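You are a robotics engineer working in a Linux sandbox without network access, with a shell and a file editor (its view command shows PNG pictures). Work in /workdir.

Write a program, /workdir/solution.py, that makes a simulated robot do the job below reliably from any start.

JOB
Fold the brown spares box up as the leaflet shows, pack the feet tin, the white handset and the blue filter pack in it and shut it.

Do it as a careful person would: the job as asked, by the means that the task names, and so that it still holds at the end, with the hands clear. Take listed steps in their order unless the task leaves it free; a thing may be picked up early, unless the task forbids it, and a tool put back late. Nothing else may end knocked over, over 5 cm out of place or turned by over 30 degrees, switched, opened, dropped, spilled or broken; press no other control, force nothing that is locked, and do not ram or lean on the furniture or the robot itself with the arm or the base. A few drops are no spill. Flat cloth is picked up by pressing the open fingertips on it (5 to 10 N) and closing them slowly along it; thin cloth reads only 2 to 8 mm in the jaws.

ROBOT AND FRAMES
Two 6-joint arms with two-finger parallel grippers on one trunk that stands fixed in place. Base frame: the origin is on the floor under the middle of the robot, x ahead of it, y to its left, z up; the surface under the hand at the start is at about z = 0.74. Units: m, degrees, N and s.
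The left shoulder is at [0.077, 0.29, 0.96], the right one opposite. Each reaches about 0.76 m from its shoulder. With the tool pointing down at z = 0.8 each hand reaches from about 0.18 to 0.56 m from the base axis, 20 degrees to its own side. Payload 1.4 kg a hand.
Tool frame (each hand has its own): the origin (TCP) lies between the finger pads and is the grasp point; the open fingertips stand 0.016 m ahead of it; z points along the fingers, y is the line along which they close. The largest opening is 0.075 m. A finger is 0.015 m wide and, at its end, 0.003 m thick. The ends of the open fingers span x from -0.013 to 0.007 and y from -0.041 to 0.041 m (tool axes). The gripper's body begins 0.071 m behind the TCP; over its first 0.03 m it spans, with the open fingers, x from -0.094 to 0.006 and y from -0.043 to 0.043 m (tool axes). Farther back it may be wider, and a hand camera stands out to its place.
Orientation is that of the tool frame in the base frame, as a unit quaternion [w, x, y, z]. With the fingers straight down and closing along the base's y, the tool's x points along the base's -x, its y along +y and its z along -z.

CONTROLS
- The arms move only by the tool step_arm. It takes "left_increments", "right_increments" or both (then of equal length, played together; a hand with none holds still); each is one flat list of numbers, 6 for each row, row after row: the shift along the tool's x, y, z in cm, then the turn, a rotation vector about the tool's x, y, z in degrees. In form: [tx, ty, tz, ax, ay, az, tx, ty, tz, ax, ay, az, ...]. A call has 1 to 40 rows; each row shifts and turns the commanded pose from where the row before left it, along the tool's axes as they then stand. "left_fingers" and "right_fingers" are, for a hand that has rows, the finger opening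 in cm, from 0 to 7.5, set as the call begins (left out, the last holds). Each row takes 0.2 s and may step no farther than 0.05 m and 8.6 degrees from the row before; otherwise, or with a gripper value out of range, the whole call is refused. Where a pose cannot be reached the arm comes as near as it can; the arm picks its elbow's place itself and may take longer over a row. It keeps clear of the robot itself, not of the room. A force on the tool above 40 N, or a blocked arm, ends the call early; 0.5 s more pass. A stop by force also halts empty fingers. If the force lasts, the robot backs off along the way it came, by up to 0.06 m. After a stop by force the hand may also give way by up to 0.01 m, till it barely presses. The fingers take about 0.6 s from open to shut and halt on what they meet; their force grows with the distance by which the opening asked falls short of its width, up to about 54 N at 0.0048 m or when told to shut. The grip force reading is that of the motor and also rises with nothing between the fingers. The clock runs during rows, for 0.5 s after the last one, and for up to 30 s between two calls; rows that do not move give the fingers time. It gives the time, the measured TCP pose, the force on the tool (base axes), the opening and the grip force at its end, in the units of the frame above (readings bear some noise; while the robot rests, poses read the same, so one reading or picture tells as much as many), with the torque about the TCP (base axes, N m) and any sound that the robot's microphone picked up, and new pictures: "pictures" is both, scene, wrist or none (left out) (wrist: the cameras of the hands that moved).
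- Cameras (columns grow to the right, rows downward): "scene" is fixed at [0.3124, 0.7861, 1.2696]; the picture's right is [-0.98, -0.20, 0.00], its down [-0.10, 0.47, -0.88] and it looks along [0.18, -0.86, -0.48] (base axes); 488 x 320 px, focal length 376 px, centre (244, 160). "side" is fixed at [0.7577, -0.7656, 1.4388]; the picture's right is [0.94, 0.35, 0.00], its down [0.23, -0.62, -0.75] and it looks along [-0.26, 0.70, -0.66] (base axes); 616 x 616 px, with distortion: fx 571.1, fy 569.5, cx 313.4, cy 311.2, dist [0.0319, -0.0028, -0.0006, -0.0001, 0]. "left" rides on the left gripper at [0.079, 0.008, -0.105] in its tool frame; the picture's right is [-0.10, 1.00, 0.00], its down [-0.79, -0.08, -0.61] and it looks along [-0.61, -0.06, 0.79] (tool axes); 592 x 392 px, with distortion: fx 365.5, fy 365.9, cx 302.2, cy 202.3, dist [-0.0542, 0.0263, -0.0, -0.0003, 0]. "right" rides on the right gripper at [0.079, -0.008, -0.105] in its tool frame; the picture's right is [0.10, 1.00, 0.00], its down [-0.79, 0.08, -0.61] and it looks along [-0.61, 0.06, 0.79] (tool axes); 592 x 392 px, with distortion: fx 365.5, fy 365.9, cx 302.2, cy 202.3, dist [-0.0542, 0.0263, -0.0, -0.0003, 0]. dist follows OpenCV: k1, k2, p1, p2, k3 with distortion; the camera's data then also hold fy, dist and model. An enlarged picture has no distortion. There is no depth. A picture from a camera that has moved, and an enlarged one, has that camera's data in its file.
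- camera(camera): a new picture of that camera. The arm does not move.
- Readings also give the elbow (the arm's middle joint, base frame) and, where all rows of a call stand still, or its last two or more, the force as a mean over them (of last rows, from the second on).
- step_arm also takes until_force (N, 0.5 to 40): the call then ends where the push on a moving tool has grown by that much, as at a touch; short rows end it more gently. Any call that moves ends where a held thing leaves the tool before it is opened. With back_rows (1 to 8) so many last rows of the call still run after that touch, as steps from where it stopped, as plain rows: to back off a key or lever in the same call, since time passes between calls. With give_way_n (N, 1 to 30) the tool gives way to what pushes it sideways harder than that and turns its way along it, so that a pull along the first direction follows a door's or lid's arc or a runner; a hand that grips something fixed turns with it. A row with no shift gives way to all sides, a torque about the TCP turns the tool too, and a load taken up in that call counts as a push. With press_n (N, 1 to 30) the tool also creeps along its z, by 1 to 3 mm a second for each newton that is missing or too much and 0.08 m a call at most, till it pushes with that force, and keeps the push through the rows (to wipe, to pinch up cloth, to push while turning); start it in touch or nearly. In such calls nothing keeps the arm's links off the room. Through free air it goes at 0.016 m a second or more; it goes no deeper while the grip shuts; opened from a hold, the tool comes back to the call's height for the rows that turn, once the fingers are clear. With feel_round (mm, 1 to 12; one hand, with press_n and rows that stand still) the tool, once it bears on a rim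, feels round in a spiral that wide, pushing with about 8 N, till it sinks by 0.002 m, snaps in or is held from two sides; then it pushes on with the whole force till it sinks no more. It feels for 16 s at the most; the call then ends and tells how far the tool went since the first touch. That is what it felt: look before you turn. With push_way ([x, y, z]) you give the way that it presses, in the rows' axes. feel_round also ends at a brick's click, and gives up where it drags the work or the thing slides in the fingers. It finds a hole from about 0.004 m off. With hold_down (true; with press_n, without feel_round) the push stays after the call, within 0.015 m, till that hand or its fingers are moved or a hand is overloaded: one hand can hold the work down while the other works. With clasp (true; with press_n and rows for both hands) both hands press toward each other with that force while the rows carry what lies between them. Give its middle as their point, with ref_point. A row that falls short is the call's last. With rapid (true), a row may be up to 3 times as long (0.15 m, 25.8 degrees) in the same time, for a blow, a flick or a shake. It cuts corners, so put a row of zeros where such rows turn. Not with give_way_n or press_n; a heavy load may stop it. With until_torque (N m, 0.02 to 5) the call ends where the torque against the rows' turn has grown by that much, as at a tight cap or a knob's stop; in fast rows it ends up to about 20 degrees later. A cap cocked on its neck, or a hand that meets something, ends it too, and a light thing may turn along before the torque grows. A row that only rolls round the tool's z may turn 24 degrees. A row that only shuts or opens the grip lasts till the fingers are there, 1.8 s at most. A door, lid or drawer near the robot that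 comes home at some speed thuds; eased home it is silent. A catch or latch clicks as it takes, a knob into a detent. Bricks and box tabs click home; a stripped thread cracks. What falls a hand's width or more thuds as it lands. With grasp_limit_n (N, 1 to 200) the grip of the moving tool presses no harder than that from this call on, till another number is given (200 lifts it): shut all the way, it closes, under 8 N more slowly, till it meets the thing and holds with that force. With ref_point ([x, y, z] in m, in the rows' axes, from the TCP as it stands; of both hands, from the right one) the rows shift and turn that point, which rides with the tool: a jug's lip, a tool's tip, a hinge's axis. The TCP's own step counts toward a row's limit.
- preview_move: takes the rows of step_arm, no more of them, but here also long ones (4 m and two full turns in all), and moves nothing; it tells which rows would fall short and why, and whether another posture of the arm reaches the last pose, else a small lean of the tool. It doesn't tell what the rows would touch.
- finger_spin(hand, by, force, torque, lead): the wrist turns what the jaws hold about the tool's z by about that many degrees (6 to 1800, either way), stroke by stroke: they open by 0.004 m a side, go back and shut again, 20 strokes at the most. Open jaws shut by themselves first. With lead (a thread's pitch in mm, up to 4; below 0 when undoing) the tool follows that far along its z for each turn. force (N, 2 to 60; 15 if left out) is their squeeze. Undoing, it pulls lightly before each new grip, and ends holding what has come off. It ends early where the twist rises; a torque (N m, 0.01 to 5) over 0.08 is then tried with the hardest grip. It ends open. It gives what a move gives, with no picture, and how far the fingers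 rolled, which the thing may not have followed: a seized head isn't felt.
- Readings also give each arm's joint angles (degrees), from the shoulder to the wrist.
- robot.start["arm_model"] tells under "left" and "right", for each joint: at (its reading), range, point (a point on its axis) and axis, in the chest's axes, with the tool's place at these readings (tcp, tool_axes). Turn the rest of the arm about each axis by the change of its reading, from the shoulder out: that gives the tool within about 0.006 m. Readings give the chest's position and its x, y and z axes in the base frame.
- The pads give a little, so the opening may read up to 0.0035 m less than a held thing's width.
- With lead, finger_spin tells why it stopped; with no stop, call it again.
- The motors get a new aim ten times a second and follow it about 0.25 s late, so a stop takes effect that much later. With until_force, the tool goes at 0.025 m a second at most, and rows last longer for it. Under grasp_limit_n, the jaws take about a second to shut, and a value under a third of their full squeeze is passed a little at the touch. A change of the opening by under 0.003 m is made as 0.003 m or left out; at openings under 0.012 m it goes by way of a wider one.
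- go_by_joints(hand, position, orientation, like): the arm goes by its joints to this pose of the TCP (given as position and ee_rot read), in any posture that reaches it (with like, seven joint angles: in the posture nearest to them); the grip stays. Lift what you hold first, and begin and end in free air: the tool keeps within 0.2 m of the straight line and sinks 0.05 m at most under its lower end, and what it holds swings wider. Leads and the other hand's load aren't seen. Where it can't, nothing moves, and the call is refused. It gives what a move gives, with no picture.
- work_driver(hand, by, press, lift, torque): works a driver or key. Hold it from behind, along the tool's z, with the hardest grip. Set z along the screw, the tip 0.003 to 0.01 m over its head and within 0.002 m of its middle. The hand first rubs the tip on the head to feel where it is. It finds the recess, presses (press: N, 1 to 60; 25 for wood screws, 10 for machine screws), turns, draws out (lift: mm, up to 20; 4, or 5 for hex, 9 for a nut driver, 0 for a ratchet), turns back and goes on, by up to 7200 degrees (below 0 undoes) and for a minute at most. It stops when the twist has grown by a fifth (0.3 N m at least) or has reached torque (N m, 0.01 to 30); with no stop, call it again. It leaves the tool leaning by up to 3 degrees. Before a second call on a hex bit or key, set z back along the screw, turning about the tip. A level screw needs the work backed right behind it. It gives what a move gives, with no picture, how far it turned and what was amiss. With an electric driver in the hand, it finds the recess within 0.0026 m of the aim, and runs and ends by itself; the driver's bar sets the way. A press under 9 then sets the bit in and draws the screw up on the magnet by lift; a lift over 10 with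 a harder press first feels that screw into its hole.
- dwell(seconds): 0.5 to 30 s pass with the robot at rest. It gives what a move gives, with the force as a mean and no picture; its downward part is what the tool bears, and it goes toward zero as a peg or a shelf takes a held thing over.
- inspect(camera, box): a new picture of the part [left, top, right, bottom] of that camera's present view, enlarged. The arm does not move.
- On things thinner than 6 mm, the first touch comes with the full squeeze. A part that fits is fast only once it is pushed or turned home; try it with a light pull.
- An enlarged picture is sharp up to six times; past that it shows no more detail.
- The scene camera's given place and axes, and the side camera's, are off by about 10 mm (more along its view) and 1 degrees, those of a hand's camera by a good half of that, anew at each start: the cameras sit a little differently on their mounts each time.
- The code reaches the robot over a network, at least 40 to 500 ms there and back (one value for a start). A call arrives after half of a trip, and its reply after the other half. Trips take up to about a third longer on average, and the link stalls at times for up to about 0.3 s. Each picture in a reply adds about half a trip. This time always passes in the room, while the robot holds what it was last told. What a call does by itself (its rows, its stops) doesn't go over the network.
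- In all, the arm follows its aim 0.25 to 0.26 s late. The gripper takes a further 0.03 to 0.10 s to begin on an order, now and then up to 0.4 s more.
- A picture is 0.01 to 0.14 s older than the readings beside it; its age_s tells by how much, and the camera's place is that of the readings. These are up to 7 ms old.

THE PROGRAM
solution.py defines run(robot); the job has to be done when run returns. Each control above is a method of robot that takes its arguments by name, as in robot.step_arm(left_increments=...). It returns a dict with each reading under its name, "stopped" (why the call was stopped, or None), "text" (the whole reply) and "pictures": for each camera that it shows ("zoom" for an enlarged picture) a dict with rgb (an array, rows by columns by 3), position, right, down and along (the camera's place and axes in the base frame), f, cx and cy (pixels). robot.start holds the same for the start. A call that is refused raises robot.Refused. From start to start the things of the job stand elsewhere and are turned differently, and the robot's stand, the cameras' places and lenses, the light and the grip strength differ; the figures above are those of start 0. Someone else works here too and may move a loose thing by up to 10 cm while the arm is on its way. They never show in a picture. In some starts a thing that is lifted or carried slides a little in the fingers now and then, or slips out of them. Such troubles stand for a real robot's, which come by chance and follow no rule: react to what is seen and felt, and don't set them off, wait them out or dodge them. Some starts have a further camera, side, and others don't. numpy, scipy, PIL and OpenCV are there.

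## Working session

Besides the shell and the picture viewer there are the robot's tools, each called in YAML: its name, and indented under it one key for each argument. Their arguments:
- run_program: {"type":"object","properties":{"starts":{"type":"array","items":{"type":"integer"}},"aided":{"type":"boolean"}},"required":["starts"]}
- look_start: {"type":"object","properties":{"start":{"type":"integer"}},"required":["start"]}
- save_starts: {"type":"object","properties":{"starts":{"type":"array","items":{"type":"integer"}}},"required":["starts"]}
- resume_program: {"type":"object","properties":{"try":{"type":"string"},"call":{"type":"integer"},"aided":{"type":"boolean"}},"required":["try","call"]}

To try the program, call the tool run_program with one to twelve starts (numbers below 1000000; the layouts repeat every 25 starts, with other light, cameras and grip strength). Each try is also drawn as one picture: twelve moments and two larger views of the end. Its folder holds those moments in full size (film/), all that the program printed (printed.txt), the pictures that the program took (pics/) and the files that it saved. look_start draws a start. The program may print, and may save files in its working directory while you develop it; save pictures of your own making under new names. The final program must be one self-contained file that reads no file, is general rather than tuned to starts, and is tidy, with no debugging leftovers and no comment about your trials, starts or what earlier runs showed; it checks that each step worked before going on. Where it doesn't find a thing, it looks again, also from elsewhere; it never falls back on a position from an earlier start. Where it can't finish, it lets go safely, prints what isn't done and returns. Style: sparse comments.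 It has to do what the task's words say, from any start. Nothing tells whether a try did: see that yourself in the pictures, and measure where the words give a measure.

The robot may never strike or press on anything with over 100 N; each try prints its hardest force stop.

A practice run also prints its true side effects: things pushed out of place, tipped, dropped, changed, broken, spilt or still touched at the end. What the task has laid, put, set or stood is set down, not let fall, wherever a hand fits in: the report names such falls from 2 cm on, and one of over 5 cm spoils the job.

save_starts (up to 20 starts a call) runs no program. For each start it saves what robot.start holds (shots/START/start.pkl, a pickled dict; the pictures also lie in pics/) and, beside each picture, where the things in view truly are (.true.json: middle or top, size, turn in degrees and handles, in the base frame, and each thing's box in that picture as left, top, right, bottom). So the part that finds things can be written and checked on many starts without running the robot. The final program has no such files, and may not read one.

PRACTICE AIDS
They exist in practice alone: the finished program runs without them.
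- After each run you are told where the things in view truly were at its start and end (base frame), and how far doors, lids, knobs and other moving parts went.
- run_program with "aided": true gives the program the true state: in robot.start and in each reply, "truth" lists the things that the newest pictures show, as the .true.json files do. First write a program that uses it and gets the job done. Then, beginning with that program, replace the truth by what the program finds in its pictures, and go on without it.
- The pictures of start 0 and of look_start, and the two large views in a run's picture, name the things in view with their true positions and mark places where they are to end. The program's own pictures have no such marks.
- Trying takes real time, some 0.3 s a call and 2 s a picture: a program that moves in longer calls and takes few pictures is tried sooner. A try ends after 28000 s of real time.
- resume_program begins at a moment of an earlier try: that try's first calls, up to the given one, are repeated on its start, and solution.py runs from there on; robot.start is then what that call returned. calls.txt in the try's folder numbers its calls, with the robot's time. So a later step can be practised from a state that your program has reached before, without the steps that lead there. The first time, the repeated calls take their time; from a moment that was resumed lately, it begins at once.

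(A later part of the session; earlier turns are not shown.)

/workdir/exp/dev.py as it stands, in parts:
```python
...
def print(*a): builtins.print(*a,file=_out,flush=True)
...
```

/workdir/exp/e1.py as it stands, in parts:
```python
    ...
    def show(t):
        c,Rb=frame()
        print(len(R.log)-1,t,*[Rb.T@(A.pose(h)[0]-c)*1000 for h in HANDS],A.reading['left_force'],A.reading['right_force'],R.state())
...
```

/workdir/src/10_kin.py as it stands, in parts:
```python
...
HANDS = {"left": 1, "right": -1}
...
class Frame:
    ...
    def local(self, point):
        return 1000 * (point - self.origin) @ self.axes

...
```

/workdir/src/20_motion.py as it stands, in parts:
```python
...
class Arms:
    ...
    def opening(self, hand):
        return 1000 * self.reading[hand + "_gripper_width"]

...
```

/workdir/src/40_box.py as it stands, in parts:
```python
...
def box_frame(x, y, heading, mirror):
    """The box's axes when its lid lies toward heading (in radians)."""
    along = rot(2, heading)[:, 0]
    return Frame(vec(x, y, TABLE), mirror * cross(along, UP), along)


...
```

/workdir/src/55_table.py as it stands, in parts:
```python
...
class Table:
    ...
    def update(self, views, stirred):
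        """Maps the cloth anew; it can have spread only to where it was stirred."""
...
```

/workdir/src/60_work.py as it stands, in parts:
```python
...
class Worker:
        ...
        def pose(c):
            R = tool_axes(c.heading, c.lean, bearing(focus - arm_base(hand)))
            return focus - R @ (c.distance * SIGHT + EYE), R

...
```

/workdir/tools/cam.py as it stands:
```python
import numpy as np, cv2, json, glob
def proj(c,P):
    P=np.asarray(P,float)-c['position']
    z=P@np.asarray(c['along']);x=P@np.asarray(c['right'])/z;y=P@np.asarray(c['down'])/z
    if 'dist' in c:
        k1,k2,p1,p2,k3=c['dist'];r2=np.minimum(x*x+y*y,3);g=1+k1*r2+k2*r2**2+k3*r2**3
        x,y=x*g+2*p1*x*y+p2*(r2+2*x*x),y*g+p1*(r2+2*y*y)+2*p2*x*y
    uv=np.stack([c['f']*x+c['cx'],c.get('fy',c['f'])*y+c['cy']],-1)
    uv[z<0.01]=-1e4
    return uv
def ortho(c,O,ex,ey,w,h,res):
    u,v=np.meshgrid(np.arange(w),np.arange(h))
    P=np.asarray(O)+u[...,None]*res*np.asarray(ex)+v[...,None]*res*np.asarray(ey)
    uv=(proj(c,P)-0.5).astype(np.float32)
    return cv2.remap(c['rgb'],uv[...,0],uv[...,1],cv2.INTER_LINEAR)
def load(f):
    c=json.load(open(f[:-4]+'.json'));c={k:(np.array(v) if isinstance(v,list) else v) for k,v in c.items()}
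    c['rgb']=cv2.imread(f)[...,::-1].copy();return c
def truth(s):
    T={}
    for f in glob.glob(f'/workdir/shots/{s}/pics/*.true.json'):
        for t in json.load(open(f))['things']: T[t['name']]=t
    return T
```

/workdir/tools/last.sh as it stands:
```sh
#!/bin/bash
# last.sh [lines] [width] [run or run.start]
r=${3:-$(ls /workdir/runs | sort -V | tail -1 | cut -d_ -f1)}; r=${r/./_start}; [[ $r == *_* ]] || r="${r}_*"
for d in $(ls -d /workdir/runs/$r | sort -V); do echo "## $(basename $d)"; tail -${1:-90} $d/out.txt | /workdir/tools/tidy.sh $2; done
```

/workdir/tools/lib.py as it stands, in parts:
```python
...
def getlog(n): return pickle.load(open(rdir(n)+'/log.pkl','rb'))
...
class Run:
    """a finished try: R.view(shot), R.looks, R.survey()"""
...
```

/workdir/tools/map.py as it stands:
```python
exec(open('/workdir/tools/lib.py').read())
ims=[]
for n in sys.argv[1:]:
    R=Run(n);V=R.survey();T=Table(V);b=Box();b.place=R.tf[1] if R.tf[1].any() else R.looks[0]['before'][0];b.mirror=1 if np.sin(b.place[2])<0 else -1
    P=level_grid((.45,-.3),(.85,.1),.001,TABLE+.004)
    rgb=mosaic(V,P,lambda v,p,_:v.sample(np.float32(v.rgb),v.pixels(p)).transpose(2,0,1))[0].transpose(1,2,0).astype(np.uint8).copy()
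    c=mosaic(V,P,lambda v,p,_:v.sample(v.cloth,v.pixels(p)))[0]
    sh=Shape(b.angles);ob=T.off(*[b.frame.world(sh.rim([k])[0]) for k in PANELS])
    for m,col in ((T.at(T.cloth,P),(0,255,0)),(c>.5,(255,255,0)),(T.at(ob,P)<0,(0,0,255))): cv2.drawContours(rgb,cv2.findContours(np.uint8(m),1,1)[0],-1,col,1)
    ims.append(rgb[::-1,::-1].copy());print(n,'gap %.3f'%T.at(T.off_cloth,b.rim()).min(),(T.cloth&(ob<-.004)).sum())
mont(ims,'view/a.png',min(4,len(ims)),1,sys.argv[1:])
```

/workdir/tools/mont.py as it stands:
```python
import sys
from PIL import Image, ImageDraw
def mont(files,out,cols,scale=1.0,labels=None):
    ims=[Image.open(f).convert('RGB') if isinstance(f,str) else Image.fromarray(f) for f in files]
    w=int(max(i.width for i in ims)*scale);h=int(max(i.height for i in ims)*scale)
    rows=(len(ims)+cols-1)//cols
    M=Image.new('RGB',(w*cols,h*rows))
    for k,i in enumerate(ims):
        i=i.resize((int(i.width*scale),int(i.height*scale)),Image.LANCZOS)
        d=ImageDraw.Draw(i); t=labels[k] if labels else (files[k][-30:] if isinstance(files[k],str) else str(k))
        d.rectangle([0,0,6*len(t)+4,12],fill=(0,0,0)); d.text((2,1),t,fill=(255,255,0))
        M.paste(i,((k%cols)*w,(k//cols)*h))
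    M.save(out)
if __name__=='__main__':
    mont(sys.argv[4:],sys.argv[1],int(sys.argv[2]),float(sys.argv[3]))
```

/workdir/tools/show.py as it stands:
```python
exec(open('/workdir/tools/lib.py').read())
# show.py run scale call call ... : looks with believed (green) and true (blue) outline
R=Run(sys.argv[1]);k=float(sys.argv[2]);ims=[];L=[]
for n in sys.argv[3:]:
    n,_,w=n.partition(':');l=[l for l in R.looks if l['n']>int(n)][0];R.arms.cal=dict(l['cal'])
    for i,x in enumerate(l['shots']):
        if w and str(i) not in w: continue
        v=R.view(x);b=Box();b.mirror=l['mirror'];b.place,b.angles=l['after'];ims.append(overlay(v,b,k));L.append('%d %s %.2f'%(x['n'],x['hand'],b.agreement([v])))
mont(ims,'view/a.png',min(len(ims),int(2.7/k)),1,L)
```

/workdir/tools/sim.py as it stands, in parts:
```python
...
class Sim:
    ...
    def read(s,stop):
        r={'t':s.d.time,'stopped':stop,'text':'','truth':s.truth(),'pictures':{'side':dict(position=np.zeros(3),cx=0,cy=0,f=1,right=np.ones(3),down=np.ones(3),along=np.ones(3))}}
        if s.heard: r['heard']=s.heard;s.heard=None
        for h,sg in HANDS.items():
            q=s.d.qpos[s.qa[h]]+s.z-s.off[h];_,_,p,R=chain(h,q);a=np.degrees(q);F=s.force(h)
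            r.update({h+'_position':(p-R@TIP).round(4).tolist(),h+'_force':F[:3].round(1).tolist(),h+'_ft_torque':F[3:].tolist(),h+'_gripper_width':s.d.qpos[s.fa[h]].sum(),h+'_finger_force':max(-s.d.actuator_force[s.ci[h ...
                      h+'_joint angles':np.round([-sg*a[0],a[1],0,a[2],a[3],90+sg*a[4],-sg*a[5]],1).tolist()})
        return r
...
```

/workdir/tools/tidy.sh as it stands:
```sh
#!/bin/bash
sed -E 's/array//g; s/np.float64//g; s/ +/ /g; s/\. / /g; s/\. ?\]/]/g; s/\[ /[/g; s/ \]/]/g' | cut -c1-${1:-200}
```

run_program:
  starts: [0,5,14]
  aided: true

```text
start 0: the program ran to its end; ended at 1382 s after 1023 calls; force stops 0; side effects: none; picture: runs/054_start0/film.png
truly, at the start (base frame, m): brown spares box middle [0.451, -0.047, 0.742], turned -158.0 degrees; feet tin middle [0.399, 0.304, 0.752], turned -49.0 degrees; brown spares box inside top [0.451, -0.048, 0.744], turned -158.0 degrees; white handset middle [0.643, 0.059, 0.748], turned 117.0 degrees; blue filter pack middle [0.663, -0.431, 0.75], turned -158.0 degrees; brown spares box right back ear middle [0.39, -0.188, 0.742], turned to -0.0 degrees (shut 90.0, open 0.0); brown spares box inner wall middle [0.391, 0.102, 0.742], turned to -0.0 degrees (shut 90.0, open 0.0); brown spares box right side middle [0.349, -0.088, 0.742], turned to 0.1 degrees (shut 90.0, open 0.0); brown spares box wall top middle [0.4, 0.079, 0.742], turned to -0.0 degrees (shut 90.0, open 0.0); brown spares box right front ear middle [0.308, 0.016, 0.742], turned to 0.0 degrees (shut 90.0, open 0.0); brown spares box front wall middle [0.41, 0.055, 0.742], turned to -0.0 degrees (shut 90.0, open 0.0); brown spares box right lid wing middle [0.44, -0.285, 0.742], turned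 to 0.0 degrees (shut 90.0, open 0.0); brown spares box back wall middle [0.492, -0.148, 0.742], turned to 0.0 degrees (shut 90.0, open 0.0); brown spares box left front ear middle [0.51, 0.098, 0.743], turned to -0.0 degrees (shut 90.0, open 0.0); brown spares box lid middle [0.531, -0.245, 0.742], turned to -0.0 degrees (shut 90.0, open 0.0); brown spares box left back ear middle [0.592, -0.107, 0.743], turned to -0.0 degrees (shut 90.0, open 0.0)
truly, at the end (base frame, m): brown spares box middle [0.401, 0.083, 0.742], turned 174.0 degrees; feet tin middle [0.4, 0.331, 0.752], turned -90.0 degrees; brown spares box inside top [0.401, 0.082, 0.743], turned 174.0 degrees; white handset middle [0.643, 0.059, 0.748], turned 117.0 degrees; blue filter pack middle [0.663, -0.431, 0.75], turned -158.0 degrees; brown spares box inner wall middle [0.412, 0.189, 0.792], turned to 70.6 degrees (shut 90.0, open 0.0); brown spares box wall top middle [0.413, 0.204, 0.774], turned to 27.5 degrees (shut 90.0, open 0.0); brown spares box lid flap middle [0.369, -0.228, 0.742], turned to 0.0 degrees (shut 90.0, open 0.0); brown spares box right front ear middle [0.31, 0.202, 0.762], turned to -24.9 degrees (shut 90.0, open 0.0); brown spares box front wall middle [0.411, 0.186, 0.756], turned to 41.2 degrees (shut 90.0, open 0.0); brown spares box lid middle [0.379, -0.129, 0.741], turned to -0.0 degrees (shut 90.0, open 0.0); brown spares box left front ear middle [0.468, 0.161, 0.765], turned to 89.0 degrees (shut 90.0, open 0.0); brown spares box right lid wing middle [0.28, -0.122, 0.742], turned to 0.0 degrees (shut 90.0, open 0.0); brown spares box left lid wing middle [0.477, -0.142, 0.742], turned to 0.0 degrees (shut 90.0, open 0.0); brown spares box right side middle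 [0.311, 0.093, 0.764], turned to 80.3 degrees (shut 90.0, open 0.0); brown spares box back wall middle [0.39, -0.025, 0.742], turned to 0.0 degrees (shut 90.0, open 0.0)
truly, parts that move: brown spares box right back ear turns from 90 (shut) to 0 (open) degrees: -0 at the start, -44.6 to 172 on the way, 90.9 at the end; brown spares box inner wall turns from 90 (shut) to 0 (open) degrees: -0 at the start, -0 to 124.4 on the way, 70.6 at the end; brown spares box right side turns from 90 (shut) to 0 (open) degrees: 0.1 at the start, 0 to 153.4 on the way, 80.3 at the end; brown spares box wall top turns from 90 (shut) to 0 (open) degrees: -0 at the start, -0 to 86.7 on the way, 27.5 at the end; brown spares box right front ear turns from 90 (shut) to 0 (open) degrees: 0 at the start, -48.3 to 0.5 on the way, -24.9 at the end; brown spares box front wall turns from 90 (shut) to 0 (open) degrees: -0 at the start, -0.1 to 90.7 on the way, 41.2 at the end; brown spares box right lid wing turns from 90 (shut) to 0 (open) degrees: 0 at the start, 0 to 0 on the way, 0 at the end; brown spares box back wall turns from 90 (shut) to 0 (open) degrees: 0 at the start, 0 to 0.6 on the way, 0 at the end

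start 5: the program ran to its end; ended at 1734 s after 1284 calls; force stops 0; side effects: none; picture: runs/054_start5/film.png
truly, at the start (base frame, m): brown spares box middle [0.375, -0.078, 0.741], turned -9.0 degrees; feet tin middle [0.53, 0.306, 0.752], turned -3.0 degrees; brown spares box inside top [0.376, -0.076, 0.743], turned -9.0 degrees; white handset middle [0.319, 0.347, 0.748], turned -96.0 degrees; blue filter pack middle [0.645, -0.396, 0.75], turned 90.0 degrees; brown spares box left lid wing middle [0.313, 0.152, 0.741], turned to 0.0 degrees (shut 90.0, open 0.0); brown spares box left side middle [0.268, -0.06, 0.741], turned to 0.0 degrees (shut 90.0, open 0.0); brown spares box left back ear middle [0.286, 0.047, 0.741], turned to 0.0 degrees (shut 90.0, open 0.0); brown spares box left front ear middle [0.249, -0.17, 0.741], turned to -0.0 degrees (shut 90.0, open 0.0); brown spares box front wall middle [0.357, -0.185, 0.741], turned to -0.0 degrees (shut 90.0, open 0.0); brown spares box lid middle [0.41, 0.133, 0.741], turned to -0.0 degrees (shut 90.0, open 0.0); brown spares box wall top middle [0.353, -0.211, 0.741], turned to 0.0 degrees (shut 90.0, open 0.0); brown spares box back wall middle [0.393, 0.03, 0.741], turned to -0.0 degrees (shut 90.0, open 0.0); brown spares box inner wall middle [0.349, -0.236, 0.741], turned to 0.0 degrees (shut 90.0, open 0.0); brown spares box lid flap middle [0.427, 0.231, 0.741], turned to 0.0 degrees (shut 90.0, open 0.0); brown spares box right side middle [0.483, -0.096, 0.741], turned to 0.0 degrees (shut 90.0, open 0.0)
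truly, at the end (base frame, m): brown spares box middle [0.384, -0.067, 0.741], turned 0.0 degrees; feet tin middle [0.41, -0.106, 0.755], turned -94.0 degrees; brown spares box inside top [0.384, -0.066, 0.743], turned 0.0 degrees; white handset middle [0.378, -0.046, 0.751], turned -91.0 degrees; blue filter pack middle [0.338, -0.116, 0.753], turned 174.0 degrees; brown spares box lid flap middle [0.386, 0.245, 0.745], turned to 10.3 degrees (shut 90.0, open 0.0); brown spares box wall top middle [0.383, -0.186, 0.776], turned to 54.8 degrees (shut 90.0, open 0.0); brown spares box inner wall middle [0.383, -0.165, 0.786], turned to 63.3 degrees (shut 90.0, open 0.0); brown spares box left lid wing middle [0.304, 0.149, 0.759], turned to 91.0 degrees (shut 90.0, open 0.0); brown spares box left front ear middle [0.324, -0.152, 0.765], turned to 86.1 degrees (shut 90.0, open 0.0); brown spares box lid middle [0.385, 0.146, 0.742], turned to -0.0 degrees (shut 90.0, open 0.0); brown spares box front wall middle [0.383, -0.171, 0.757], turned to 43.2 degrees (shut 90.0, open 0.0); brown spares box right lid wing middle [0.468, 0.148, 0.759], turned to 88.9 degrees (shut 90.0, open 0.0); folded orange t-shirt middle [0.384, -0.455, 0.771], turned -89.0 degrees; brown spares box right front ear middle [0.441, -0.151, 0.763], turned to 89.4 degrees (shut 90.0, open 0.0); folded orange t-shirt middle [0.382, -0.453, 0.75], turned -91.0 degrees
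truly, parts that move: brown spares box left lid wing turns from 90 (shut) to 0 (open) degrees: 0 at the start, 0 to 161.1 on the way, 91 at the end; brown spares box left side turns from 90 (shut) to 0 (open) degrees: 0 at the start, 0 to 153.6 on the way, 87.4 at the end; brown spares box left back ear turns from 90 (shut) to 0 (open) degrees: 0 at the start, -45.1 to 172 on the way, 90 at the end; brown spares box left front ear turns from 90 (shut) to 0 (open) degrees: -0 at the start, -44.7 to 172 on the way, 86.1 at the end; brown spares box front wall turns from 90 (shut) to 0 (open) degrees: -0 at the start, -0.1 to 90 on the way, 43.2 at the end; brown spares box lid turns from 90 (shut) to 0 (open) degrees: -0 at the start, -0 to 0.1 on the way, -0 at the end; brown spares box wall top turns from 90 (shut) to 0 (open) degrees: 0 at the start, 0 to 97.7 on the way, 54.8 at the end; brown spares box back wall turns from 90 (shut) to 0 (open) degrees: -0 at the start, -0.1 to 0.1 on the way, 0 at the end

start 14: the program ran to its end; ended at 1325 s after 954 calls; force stops 0; side effects: none; picture: runs/054_start14/film.png
truly, at the start (base frame, m): brown spares box middle [0.417, 0.161, 0.741], turned 177.0 degrees; feet tin middle [0.351, 0.437, 0.752], turned -13.0 degrees; brown spares box inside top [0.417, 0.159, 0.743], turned 177.0 degrees; white handset middle [0.591, 0.382, 0.748], turned -72.0 degrees; blue filter pack middle [0.663, -0.333, 0.75], turned 74.0 degrees; brown spares box right front ear middle [0.315, 0.279, 0.741], turned to -0.0 degrees (shut 90.0, open 0.0); brown spares box right side middle [0.308, 0.168, 0.741], turned to 0.0 degrees (shut 90.0, open 0.0); brown spares box right lid wing middle [0.305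, -0.049, 0.741], turned to 0.0 degrees (shut 90.0, open 0.0); brown spares box front wall middle [0.423, 0.27, 0.741], turned to -0.0 degrees (shut 90.0, open 0.0); brown spares box wall top middle [0.425, 0.296, 0.741], turned to 0.0 degrees (shut 90.0, open 0.0); brown spares box right back ear middle [0.302, 0.059, 0.741], turned to 0.0 degrees (shut 90.0, open 0.0); brown spares box inner wall middle [0.427, 0.321, 0.741], turned to 0.0 degrees (shut 90.0, open 0.0); brown spares box lid middle [0.404, -0.052, 0.741], turned to -0.0 degrees (shut 90.0, open 0.0); brown spares box back wall middle [0.41, 0.052, 0.741], turned to -0.0 degrees (shut 90.0, open 0.0); brown spares box lid flap middle [0.398, -0.151, 0.741], turned to 0.0 degrees (shut 90.0, open 0.0); brown spares box left front ear middle [0.532, 0.266, 0.741], turned to -0.0 degrees (shut 90.0, open 0.0)
truly, at the end (base frame, m): brown spares box middle [0.427, 0.094, 0.742], turned 178.0 degrees; feet tin middle [0.351, 0.437, 0.752], turned -13.0 degrees; brown spares box inside top [0.427, 0.092, 0.743], turned 178.0 degrees; white handset middle [0.591, 0.382, 0.748], turned -72.0 degrees; blue filter pack middle [0.663, -0.333, 0.75], turned 74.0 degrees; brown spares box lid flap middle [0.417, -0.218, 0.742], turned to 0.1 degrees (shut 90.0, open 0.0); brown spares box wall top middle [0.43, 0.178, 0.786], turned to 95.0 degrees (shut 90.0, open 0.0); brown spares box right front ear middle [0.372, 0.179, 0.764], turned to 89.6 degrees (shut 90.0, open 0.0); brown spares box front wall middle [0.43, 0.181, 0.764], turned to 89.4 degrees (shut 90.0, open 0.0); brown spares box inner wall middle [0.43, 0.174, 0.764], turned to 84.1 degrees (shut 90.0, open 0.0); brown spares box lid middle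 [0.42, -0.119, 0.741], turned to 0.1 degrees (shut 90.0, open 0.0); folded orange t-shirt middle [0.433, -0.408, 0.771], turned -89.0 degrees; brown spares box left front ear middle [0.488, 0.176, 0.764], turned to 89.6 degrees (shut 90.0, open 0.0); brown spares box right lid wing middle [0.321, -0.119, 0.742], turned to 0.1 degrees (shut 90.0, open 0.0); brown spares box left lid wing middle [0.514, -0.125, 0.754], turned to 47.2 degrees (shut 90.0, open 0.0); folded orange t-shirt middle [0.431, -0.405, 0.75], turned -91.0 degrees
truly, parts that move: brown spares box right front ear turns from 90 (shut) to 0 (open) degrees: -0 at the start, -60.4 to 172 on the way, 89.6 at the end; brown spares box right side turns from 90 (shut) to 0 (open) degrees: 0 at the start, 0 to 158.5 on the way, 90 at the end; brown spares box right lid wing turns from 90 (shut) to 0 (open) degrees: 0 at the start, 0 to 0.1 on the way, 0.1 at the end; brown spares box front wall turns from 90 (shut) to 0 (open) degrees: -0 at the start, -0.1 to 90.6 on the way, 89.4 at the end; brown spares box wall top turns from 90 (shut) to 0 (open) degrees: 0 at the start, 0 to 139.5 on the way, 95 at the end; brown spares box right back ear turns from 90 (shut) to 0 (open) degrees: 0 at the start, -60.7 to 172 on the way, 91.3 at the end; brown spares box inner wall turns from 90 (shut) to 0 (open) degrees: 0 at the start, -0.2 to 109.8 on the way, 84.1 at the end; brown spares box lid turns from 90 (shut) to 0 (open) degrees: -0 at the start, -0.2 to 0.1 on the way, 0.1 at the end
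```

```bash
cd /workdir; tools/last.sh 90 130
```

```text
## 054_start0
found 462,-46,-67.7 agree 0.99 451,-47,-68.0 edge 0.283 tin=408,306,130 hand=652,61,-153 pack=675,-427,112
== survey 28
28 slide 412,-16,-76.3 PIN 655,-164,1 > at=432,-20,-67.5 agree 0.95/4
52 slide 392,10,-76.1 PIN 640,-170,1 > at=398,10,-69.8 agree 0.96/4
78 slide 398,84,-90.0 > at=390,80,-84.6 agree 0.98/4
92 raising > at=391,80,-84.7 sF=14 agree 0.98/4
118 raising > at=390,79,-84.7 sF=33 agree 0.98/4
144 raising > sF=62 agree 0.98/4
 plan pinch left 90 y=2 pitch=-6 room=6
174 raising > at=389,79,-84.6 sN=2 agree 0.98/4
 plan pinch left 90 y=3 pitch=-6 room=5
200 raising > at=388,80,-84.7 sN=4 agree 0.97/4
 plan pinch left 90 y=16 pitch=-4 room=5
226 raising > at=388,80,-84.6 sN=18 agree 0.97/4
 plan pinch left 90 y=9 pitch=-6 room=5
252 raising > at=390,79,-84.7 sN=36 agree 0.98/4
 plan pinch left 90 y=2 pitch=-6 room=6
278 raising > at=389,79,-84.6 sN=62 agree 0.97/4
308 setting > sF=90 eFf=-17 eFb=-18 agree 0.96/4
343 setting > at=389,80,-84.6 sN=90 eNf=69 eNb=1 !eNf=-21 !eNb=-22 agree 0.92/4
== sides 378
378 turning > at=389,79,-84.6 sN=78 eNb=91 agree 0.94/4
402 turning > at=389,80,-84.7 sF=80 eFb=79 agree 0.94/4
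426 turning > at=389,79,-84.6 sF=77 eFb=85 !eFb=90 agree 0.94/4
450 turning > eFb=91 !eFb=95 agree 0.94/4
474 turning > at=389,79,-84.7 sN=76 eNf=86 !eNf=-21 agree 0.93/4
498 turning > eFf=82 agree 0.93/4
522 turning > at=389,80,-84.6 sF=74 eFf=89 agree 0.95/4
== ears 546
546 slide 398,60,-90.0 > at=395,62,-87.5 agree 0.93/4
564 park > at=395,63,-87.5 tin=408,331,132 agree 0.92/4
585 lifting > at=395,65,-87.5 inner=5 agree 0.91/4
611 lifting > at=395,69,-87.6 inner=15 agree 0.92/4
637 lifting > at=395,72,-87.6 inner=22 !ridge=4 agree 0.91/4
663 setting > sN=87 agree 0.91/4
686 setting > at=395,71,-87.6 sF=91 agree 0.90/4
709 crease_ridge > at=396,71,-87.5 front=21 ridge=43 !sN=78 agree 0.76/4
755 roll_front > at=397,73,-87.9 front=51 ridge=21 inner=92 !ridge=46 !inner=64 agree 0.76/4
821 roll_front > at=398,75,-87.9 inner=93 !ridge=46 !inner=65 agree 0.74/8
891 roll_front > at=402,78,-88.9 front=47 ridge=12 inner=97 !ridge=35 !inner=71 agree 0.75/8
 [1011] STOP stopped in row 4 (left hand): the held thing left the tool; the commanded pose is now the 
locking the front wall: stopped in row 4 (left hand): the held thing left the tool; the commanded pose is now the measured one
961 roll_front > at=410,84,-95.7 front=39 ridge=25 inner=75 !inner=71 !eFb=95 agree 0.83/4
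FAILED locking the front wall
end 1023 cpu 105 at=411,83,-95.7 front=41 ridge=28 inner=71 sN=80 eNf=-25 eNb=91 sF=88 eFf=89 eFb=95
## 054_start5
found 385,-74,80.6 agree 0.99 375,-78,80.5 edge 0.235 tin=540,309,-3 hand=329,351,-6 pack=660,-395,2!655,-392,-180
== survey 28
28 slide 398,-100,90.0 > at=395,-102,87.9 agree 0.98/4
42 raising > at=396,-102,87.9 sF=4 agree 0.97/4
68 raising > at=395,-101,87.9 sF=17 agree 0.98/4
94 raising > at=393,-101,87.9 sF=35 agree 0.98/4
120 raising > at=394,-101,87.9 sF=64 agree 0.98/4
148 raising > at=392,-100,87.8 sN=16 agree 0.98/4
174 raising > at=392,-100,87.9 sN=31 agree 0.98/4
200 raising > at=390,-100,87.7 sN=59 agree 0.98/4
232 setting > at=387,-99,87.2 sF=82 eFf=-1 agree 0.98/4
261 setting > sF=94 eFf=-33 eFb=-36 agree 0.97/4
300 setting > sN=87 eNf=-21 eNb=-22 agree 0.96/4
== sides 335
335 turning > sN=77 eNb=92 agree 0.97/4
359 turning > sF=83 eFb=76 agree 0.96/4
383 turning > sF=84 eFb=79 agree 0.96/4
407 turning > at=387,-100,87.1 sF=83 eFb=89 agree 0.96/4
431 turning > sN=72 eNf=88 agree 0.96/4
455 turning > at=387,-100,87.2 sF=82 eFf=82 agree 0.98/4
479 turning > eFf=88 agree 0.98/4
== ears 503
 plan pinch right 90 y=-12 pitch=15 room=6
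503 lifting > at=387,-104,87.3 inner=8 agree 0.98/4
 plan pinch right 90 y=-12 pitch=15 room=6
529 lifting > at=387,-107,87.3 inner=15 !inner=11 agree 0.98/4
 plan pinch right 90 y=-12 pitch=15 room=6
555 lifting > at=387,-111,87.4 inner=17 !ridge=4 agree 0.98/4
 plan pinch right 90 y=-12 pitch=15 room=6
581 lifting > at=386,-116,87.4 inner=22 !inner=17 agree 0.98/4
607 setting > at=386,-115,87.4 sN=89 agree 0.96/4
630 setting > sF=93 agree 0.96/4
 plan crease_ridge right room=6
653 crease_ridge > front=22 ridge=40 !ridge=45 agree 0.97/4
699 roll_front > at=387,-118,87.4 front=90 ridge=82 inner=106 !ridge=70 agree 0.98/4
== front 765
765 folding > at=386,-116,87.2 ridge=90 inner=90 sN=90 eNf=90 sF=90 wF=17 eFf=90 !inner=105 agree 0.98/4
791 folding > at=382,-119,89.0 wF=38 !front=52 !ridge=54 !inner=63 agree 0.70/8
821 folding > at=384,-118,89.2 wF=84 agree 0.68/8
855 folding > at=384,-135,89.0 wF=93 !at-1,-17,-0.6 agree 0.60/8
893 folding > at=381,-131,89.1 wN=16 !at-1,-13,-1.0 agree 0.62/8
923 folding > at=381,-135,88.1 wN=36 !at-2,-15,-0.8 agree 0.60/8
953 folding > at=379,-134,88.3 wN=83 !at-1,-14,-0.6 agree 0.65/8
989 folding > at=377,-135,88.6 wN=93 !at-2,-15,-0.4 agree 0.66/8
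1027 folding > at=377,-134,88.5 flap=27 !at-3,-15,-0.4 !flap=13 agree 0.66/8
== creased 1057
1057 slide 398,-68,90.0 > at=393,-72,89.0 !at-3,-14,-0.2 agree 0.66/8
1079 fetch > at=393,-83,89.6 !at-0,-20,-0.2 !front=47 tin=422,-97,179 agree 0.67/8
1112 fetch > at=391,-82,89.4 !at-2,-18,-0.3 hand=388,-44,0 agree 0.68/8
1143 fetch > at=391,-84,89.3 !at-2,-20,-0.4 !front=43 pack=350,-108,-91 agree 0.68/8
== packed 1172
raising the back wall: the jaws missed the flap
1172 raise_lid > at=392,-83,89.5 back=-2 lid=4 flap=22 !at-2,-19,-0.2 !flap=10 agree 0.61/8
raising the back wall: the jaws missed the flap
1200 raise_lid > at=391,-85,89.4 flap=18 !at-2,-21,-0.3 !lid=-0 !flap=10 agree 0.65/8
raising the back wall: the jaws missed the flap
1228 raise_lid > at=391,-84,89.4 lid=5 flap=13 !at-2,-21,-0.4 !lid=-0 agree 0.67/8
raising the back wall: the jaws missed the flap
1256 raise_lid > at=391,-84,89.6 !at-2,-20,-0.1 !lid=-0 !wF=89 agree 0.65/8
FAILED raising the back wall
end 1284 cpu 158 at=393,-64,89.7 front=43 ridge=55 inner=63 flap=10 sN=87 wN=91 eNf=86 eNb=90 sF=91 wF=89 eFf=89 eFb=89
## 054_start14
found 414,162,-93.5 agree 0.99 417,161,-93.2 edge 0.271 tin=350,439,170 hand=591,384,18 pack=662,-334,164
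== survey 28
28 slide 398,100,-90.0 > at=397,111,-90.3 agree 0.97/4
42 raising > at=398,111,-90.5 sF=10 agree 0.98/4
68 raising > at=397,110,-90.5 sF=25 agree 0.96/4
94 raising > at=399,110,-90.7 sF=65 agree 0.97/4
128 slide 386,100,-90.0 > at=388,103,-90.1 hand=535,366,-162!589,382,18 agree 0.97/4
142 raising > at=388,102,-90.1 sN=19 agree 0.97/4
168 raising > at=390,102,-90.3 sN=34 agree 0.96/4
194 slide 426,100,-90.0 > at=421,101,-90.1 hand=590,385,20 agree 0.96/4
208 raising > at=420,101,-90.0 sN=60 agree 0.97/4
238 setting > at=420,101,-89.9 sF=90 eFf=-12 eFb=-15 agree 0.95/4
273 setting > at=420,101,-90.0 sN=90 eNf=-34 eNb=-34 agree 0.89/4
== sides 308
308 turning > at=419,101,-90.0 sN=80 eNb=91 agree 0.95/4
332 turning > at=419,101,-89.9 sF=76 eFb=83 agree 0.96/4
356 turning > sF=74 eFb=95 agree 0.96/4
380 turning > sN=76 eNf=89 agree 0.95/4
404 turning > at=420,101,-89.8 sF=76 eFf=83 agree 0.98/4
== ears 428
428 lifting > at=420,103,-89.8 inner=9 agree 0.96/4
454 lifting > at=420,104,-89.8 inner=16 !ridge=5 !inner=11 agree 0.98/4
480 lifting > at=420,106,-89.9 inner=23 !inner=16 agree 0.97/4
506 setting > at=419,106,-89.8 sN=89 agree 0.92/4
529 setting > sF=89 agree 0.92/4
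552 crease_ridge > front=27 ridge=39 !ridge=50 agree 0.90/4
 [654] STOP stopped in row 5 (left hand): the held thing left the tool; the commanded pose is now the 
locking the front wall: stopped in row 5 (left hand): the held thing left the tool; the commanded pose is now the measured one
598 roll_front > at=427,97,-97.4 front=22 ridge=44 inner=52 !ridge=76 !inner=19 agree 0.91/4
666 slide 398,100,-90.0 > at=413,96,-93.9 hand=534,366,-162!589,382,18 agree 0.89/4
 heard click, click
680 roll_front > at=413,98,-93.7 front=91 ridge=99 inner=115 !inner=84 !eFf=90 tin=110,273,86!349,438,-13 hand=590,384,18 agree 0.
== front 746
746 folding > at=415,97,-93.3 front=90 ridge=90 inner=90 sN=90 eNf=90 sF=90 wF=-2 eFf=90 !ridge=95 tin=151,188,87!349,438,-13 hand
772 folding > at=417,96,-93.2 agree 0.97/4
798 folding > at=418,96,-92.9 agree 0.97/4
824 folding > at=418,96,-92.6 agree 0.95/4
850 folding > at=420,95,-92.4 tin=158,229,82!349,438,-13 agree 0.93/4
876 folding > at=421,95,-92.0 wF=9 hand=590,384,18 agree 0.96/4
902 folding > at=422,95,-92.0 wF=20 !wF=27 agree 0.94/4
928 folding > at=424,95,-91.7 wF=46 agree 0.96/4
FAILED folding a wing of the lid
end 954 cpu 82 at=424,95,-92.3 front=89 ridge=95 inner=84 sN=90 eNf=90 eNb=91 sF=90 wF=47 eFf=90 eFb=92
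```

```bash
cd /workdir
cat > tools/calls.py <<'E'
exec(open('/workdir/tools/lib.py').read())
# calls.py run a b [panel names]: tips in the box frame as then believed
R=Run(sys.argv[1]);a,b=map(int,sys.argv[2:4]);l=[l for l in R.looks if l['n']>a][0];B=box_frame(*l['before'][0],l['mirror']);n0=R.shots[0]['n']-R.shots[0]['i'];A=R.arms;A.cal=l['cal'];T={}
for i,(n,k,r) in enumerate(R.log):
    T.update({t['name'][17:]:t for t in r.get('truth',[]) if t['name'].startswith('brown')})
    if n!='step_arm' or not a<=i+n0<=b: continue
    A.reading=r;o=[]
    for h in HANDS:
        if h+'_increments' in k:
            A.way[h]=np.zeros(6);p,M=A.pose(h);z=M[:,2]@B.axes
            o.append('%s %s ln%.0f,%.0f w%.1f%s g%.0f F%s'%(h[0],','.join('%.1f'%v for v in B.local(p)),*np.degrees(np.arctan2(z[:2],-z[2])),A.opening(h),'(%.0f)'%(10*k[h+'_fingers']) if h+'_fingers' in k else '',r[h+'_finger_force'],','.join('%.0f'%v for v in r[h+'_force']@B.axes)))
    print(i+n0,*o,*['%.0f'%T[x]['now'] for x in sys.argv[4:]],r.get('heard') or '')
E
python3 tools/calls.py 054.14 772 792 "left lid wing"; echo; python3 tools/calls.py 054.14 880 890 "left lid wing"; echo;  python3 tools/calls.py 054.5 769 779 "right lid wing"; echo; python3 tools/calls.py 054.5 708 760 "front wall" "wall top" "inner wall"; echo; python3 tools/calls.py 054.14 608 656 "front wall" "wall top" "inner wall"
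```

```text
772 l 55.3,-218.9,191.5 ln0,-0 w75.0(75) g0 F-2,0,1 r 14.8,336.9,191.0 ln0,0 w74.6(75) g0 F-3,-0,0 0 
774 r -100.6,225.2,77.8 ln2,2 w74.6(75) g0 F4,3,-0 0 
776 r -100.4,225.5,10.3 ln2,3 w74.6 g0 F-0,1,0 0 
778 r -97.2,226.5,1.2 ln2,3 w74.6 g0 F-4,-3,1 0 
780 r -95.0,225.9,-4.7 ln2,2 w74.6 g0 F1,1,19 0 
782 r -88.5,225.7,-5.0 ln3,2 w60.6(50) g6 F-3,-2,21 0 
784 r -78.1,225.6,7.0 ln-26,1 w49.6(50) g0 F-1,1,24 0 
786 r -88.1,227.5,6.9 ln-18,3 w58.1(58) g0 F1,1,18 0 
788 r -93.8,227.3,2.3 ln-8,3 w65.7(67) g0 F1,0,18 0 
790 r -98.8,228.1,-0.4 ln-0,3 w74.6(75) g0 F2,1,9 0 
792 r -104.6,225.2,81.9 ln-1,2 w74.8 g0 F-1,-1,-1 0 

880 r -101.5,225.3,8.9 ln2,3 w75.0 g0 F-1,-1,1 0 
882 r -97.3,226.6,1.4 ln2,3 w75.0 g0 F-5,-2,0 0 
884 r -95.3,226.3,-5.0 ln3,2 w74.9 g0 F3,1,18 0 
886 r -89.4,225.5,-4.5 ln3,2 w59.1(50) g5 F-3,-1,21 0 
888 r -78.3,225.6,6.0 ln-25,2 w47.6(49) g0 F-0,1,24 11 
890 r -88.0,227.7,6.4 ln-17,3 w56.1(57) g0 F2,1,19 11 

769 l -99.2,225.3,7.6 ln2,3 w75.0 g0 F-1,-0,1 0 
771 l -97.2,226.1,1.8 ln2,2 w75.0 g0 F-4,-1,1 0 
773 l -95.8,227.7,-1.7 ln2,2 w74.8 g0 F-4,0,21 0 
775 l -87.4,227.7,-2.4 ln3,2 w60.3(52) g6 F-3,-2,22 0 
777 l -79.5,228.9,10.8 ln-27,2 w51.0(49) g8 F1,-0,25 47 
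779 l -88.3,229.0,10.2 ln-19,3 w58.5(59) g0 F2,0,20 20 

709 r 14.8,-129.5,129.5 ln0,50 w75.0(75) g0 F-0,0,0 22 45 17 
711 r 16.6,-98.2,34.1 ln0,50 w75.0 g0 F2,-1,1 22 45 17 
713 r 15.9,-68.7,62.6 ln1,50 w75.0 g0 F-3,-3,-3 79 45 17 
715 r 16.0,-75.8,61.0 ln0,50 w63.8(62) g1 F3,-0,-1 76 45 17 
717 r 15.9,-79.8,58.1 ln0,49 w49.7(50) g1 F3,-1,-0 78 46 17 
719 r 15.1,-72.4,53.6 ln0,41 w44.0(45) g0 F-2,-3,-2 86 46 17 
721 r 15.9,-71.7,23.9 ln0,0 w44.0 g0 F2,-0,3 89 94 32 
723 r 15.0,-74.2,12.4 ln-0,-0 w35.1(35) g0 F-1,2,5 88 98 46 
725 r 15.3,-77.2,8.9 ln-0,-0 w27.2(25) g1 F0,2,4 88 98 57 
727 r 14.7,-79.4,9.2 ln-0,0 w22.0(16) g16 F-1,2,2 89 91 69 
729 r 15.1,-84.8,9.2 ln0,0 w8.5(0) g39 F1,1,4 90 70 110 
731 r 15.2,-85.1,9.2 ln0,0 w12.5(13) g0 F-0,0,0 90 70 108 
733 r 15.2,-85.0,9.2 ln0,0 w8.8(6) g22 F0,1,2 90 71 110 
735 r 15.2,-85.1,9.2 ln0,-0 w12.7(13) g0 F0,-1,1 90 70 108 
737 r 15.1,-85.3,9.1 ln0,-0 w8.8(6) g23 F2,1,2 90 71 110 
739 r 14.9,-85.1,9.1 ln0,0 w10.4(10) g4 F-0,0,1 90 70 108 
741 r 15.0,-85.1,9.0 ln0,0 w13.3(13) g0 F-1,0,0 90 70 108 
743 r 15.0,-85.2,8.9 ln0,0 w50.3(50) g0 F-0,0,0 90 70 108 
745 r 12.6,-84.5,63.6 ln-0,0 w50.3 g0 F0,-0,-1 90 70 108 
747 r 4.4,-79.1,61.9 ln-0,0 w0.0(0) g44 F2,-2,0 90 70 108 
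749 r 4.0,-79.0,53.5 ln-0,0 w0.0 g44 F-0,-0,1 90 70 108 
751 r 5.1,-80.8,48.6 ln0,0 w0.0 g44 F-1,1,5 90 70 108 
753 r 5.4,-80.7,48.2 ln0,0 w0.0 g44 F-2,1,15 90 70 108 
755 r 6.1,-81.4,47.4 ln0,0 w0.0 g44 F-2,0,22 90 70 107 
756 l -23.0,27.7,4.5 ln-18,-24 w0.0 g44 F1,2,4 90 70 107 
757 l -20.4,37.0,101.5 ln-20,-25 w0.0 g44 F-0,-0,-2 90 71 107 
758 l -16.5,110.4,110.1 ln-20,-25 w0.0 g43 F-2,-2,0 90 71 107 
759 r 5.5,-81.3,49.1 ln0,0 w0.0 g44 F0,0,-0 90 70 107 
760 r 3.1,-83.1,101.3 ln-0,0 w0.0 g44 F0,0,-2 90 70 107 

608 l 18.4,-126.8,129.0 ln0,49 w74.6(75) g0 F-0,0,-0 24 50 16 
610 l 20.8,-103.9,39.3 ln1,48 w74.8 g2 F2,-7,2 16 50 16 
612 l 20.2,-62.4,75.4 ln1,51 w74.8 g0 F-2,-5,1 90 50 16 
614 l 19.8,-67.5,73.3 ln1,52 w61.7(62) g0 F3,-0,2 88 50 16 
616 l 19.2,-70.8,70.7 ln1,52 w50.0(50) g0 F3,-1,2 86 50 16 
618 l 18.9,-63.9,67.6 ln1,43 w45.4(45) g0 F-1,-3,2 91 51 16 
620 l 19.5,-90.4,35.3 ln1,-6 w45.9 g3 F-1,-4,6 45 76 16 
622 l 19.6,-113.0,10.2 ln1,-9 w35.8(35) g4 F-2,-5,4 8 75 17 
624 l 19.6,-118.4,7.4 ln0,-10 w25.2(25) g4 F-1,-6,5 4 78 19 
626 l 19.1,-123.2,7.0 ln0,-10 w15.5(16) g3 F-2,-5,2 2 80 20 
628 l 19.1,-129.0,7.3 ln1,-11 w2.2(0) g56 F0,-7,2 1 82 18 
630 l 19.5,-124.1,6.6 ln1,-9 w13.7(13) g3 F-1,-7,1 2 79 20 
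632 l 19.2,-127.6,7.0 ln1,-10 w6.2(6) g4 F-1,-6,2 1 81 20 
634 l 19.3,-124.1,6.7 ln1,-9 w13.7(13) g3 F-1,-6,3 2 78 20 
636 l 19.3,-127.5,7.1 ln1,-10 w6.0(6) g4 F-1,-7,2 2 80 20 
638 l 19.5,-125.5,6.6 ln1,-9 w10.6(10) g3 F-1,-7,3 2 78 20 
640 l 19.5,-123.7,6.5 ln1,-9 w14.1(13) g3 F-0,-5,2 2 77 20 
642 l 20.5,-107.2,5.7 ln1,-5 w50.4(50) g1 F-1,-3,1 10 66 20 
644 l 11.1,-93.3,66.2 ln-1,-2 w50.3 g0 F-1,-0,-1 31 52 18 
646 l -7.4,-95.2,71.8 ln-4,-4 w7.6(0) g56 F1,-3,2 39 57 16 
648 l -8.4,-94.5,62.5 ln-4,-4 w7.6 g56 F0,-3,4 28 71 20 
650 l -9.8,-100.0,60.5 ln-5,-5 w6.4 g56 F-0,-3,4 23 70 21 
652 l -9.2,-104.4,43.6 ln-5,-6 w5.2 g56 F-2,-3,4 0 87 27 
654 l 4.6,-85.8,8.3 ln-2,-2 w0.0 g38 F1,1,2 2 139 39 
655 l 4.7,-84.9,8.4 ln-2,-2 w0.0 g38 F1,0,1 2 140 38 
656 l 3.9,-85.5,98.8 ln-2,-2 w0.0 g39 F-0,0,-1 21 76 19 
```

```bash
cd /workdir && cat > /tmp/a.py <<'E'
exec(open('/workdir/tools/lib.py').read())
for n in ('054.0','054.5','054.14','051','047'):
    L=getlog(n);S=[(i,k,r) for i,(m,k,r) in enumerate(L) if m=='step_arm'];o={}
    for j,(i,k,r) in enumerate(S):
        g=k.get('grasp_limit_n')
        if g and g<100:
            h='left' if 'left_increments' in k else 'right';r2=S[j+1][2]
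            o.setdefault(g,[]).append('%.0f/%.0f'%(r[h+'_finger_force'],r2[h+'_finger_force']))
    print(n,'lat %.2f'%np.median([L[i+1][2]['t']-L[i][2]['t'] for i in range(1,200) if L[i+1][0]=='preview_move' and 't' in L[i+1][2]] or [0]),{g:' '.join(v) for g,v in o.items()})
L=getlog('054.14');print(L[782][2]['text'][:900]);print([round(L[i][2].get('t',0),2) for i in range(778,788)],len(L[782][1]['right_increments'])//6)
E
python3 /tmp/a.py
```

```text
054.0 lat 0.00 {17: '14/8 13/0 14/0 0/8 13/9 6/8', 12: '14/6 10/2 11/6 10/4 4/8', 20: '16/16 2/14 14/16 16/9 2/1 1/0 0/2 1/1 1/1 1/2 1/1 1/2 2/1', 15: '20/20'}
054.5 lat 0.00 {17: '14/0 12/5 5/0 12/8 10/8 6/8 6/8 16/0', 12: '11/5 8/2 10/5 9/3 8/8 5/8 14/6 8/0 0/0 12/6 14/0 0/0', 15: '11/10', 20: '1/1 1/0 0/0 17/16 17/17 33/34 33/34 32/33 33/32', 9: '12/12'}
054.14 lat 0.00 {17: '15/0 16/4 10/7 11/2 6/0 6/0 5/0 16/0 3/0 5/0 16/5', 12: '9/5 8/2 9/4 8/0 8/4 7/0', 15: '13/13', 20: '0/0 0/0 0/3 1/1 1/1 1/0'}
051 lat 0.00 {17: '13/6 16/7 8/7 6/8 1/6 6/4 5/0 5/0 3/0 6/7', 12: '9/4 8/7 9/5 5/0 4/7 1/7 5/2 12/4 7/2 0/0 14/4 8/0 12/0 5/7', 15: '10/10', 20: '2/1 1/1 1/0 23/55', 25: '26/25'}
047 lat 0.00 {17: '14/8 15/7 7/8 12/7 16/0 12/1 15/0 15/0 16/0 16/0 16/0', 12: '9/6 6/0 14/6 8/8 4/8 10/7', 15: '18/18', 20: '1/1 1/1 1/1'}
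t: 1107.8
left_position: [0.3763, 0.3156, 0.9474]
left_ee_rot: [-0.012, 0.504, 0.863, -0.001]
left_force: [2.4, -0.2, 0.4]
left_mean force: [1.66, -0.09, 0.39]
left_ft_torque: [-0.03, 0.02, -0.04]
left_gripper_width: 0.075
left_finger_force: 0.0
left_joint angles: [4.1, 16.1, 0.0, 93.8, 71.4, 90.5, -56.5]
left_elbow: [0.1531, 0.2929, 1.2141]
right_position: [0.4982, -0.1261, 0.7542]
right_ee_rot: [0.018, 0.711, -0.703, 0.003]
right_force: [3.1, 2.3, 20.7]
right_mean force: [4.83, 1.99, 20.84]
right_ft_torque: [0.11, 0.14, -0.07]
right_gripper_width: 0.0606
right_finger_force: 6.4
right_joint angles: [26.8, 64.3, 0.0, 58.2, 59.3, 90.9, -63.8]
right_elbow: [0.2901, -0.1837, 1.0741]
right joints allow a turn about the tool's z of: [190.0, -50.0]
chest position: [-0.0003, 0.0, 0.96]
chest axes: [[1.0, 0.0, 0.0003], [0.0, 1.0, -0.0001], [-0.0003, 0.0001, 1.0]]
[1103.0, 0, 1106.1, 0, 1107.8, 0, 1110.5, 0, 1112.0, 0] 3
```

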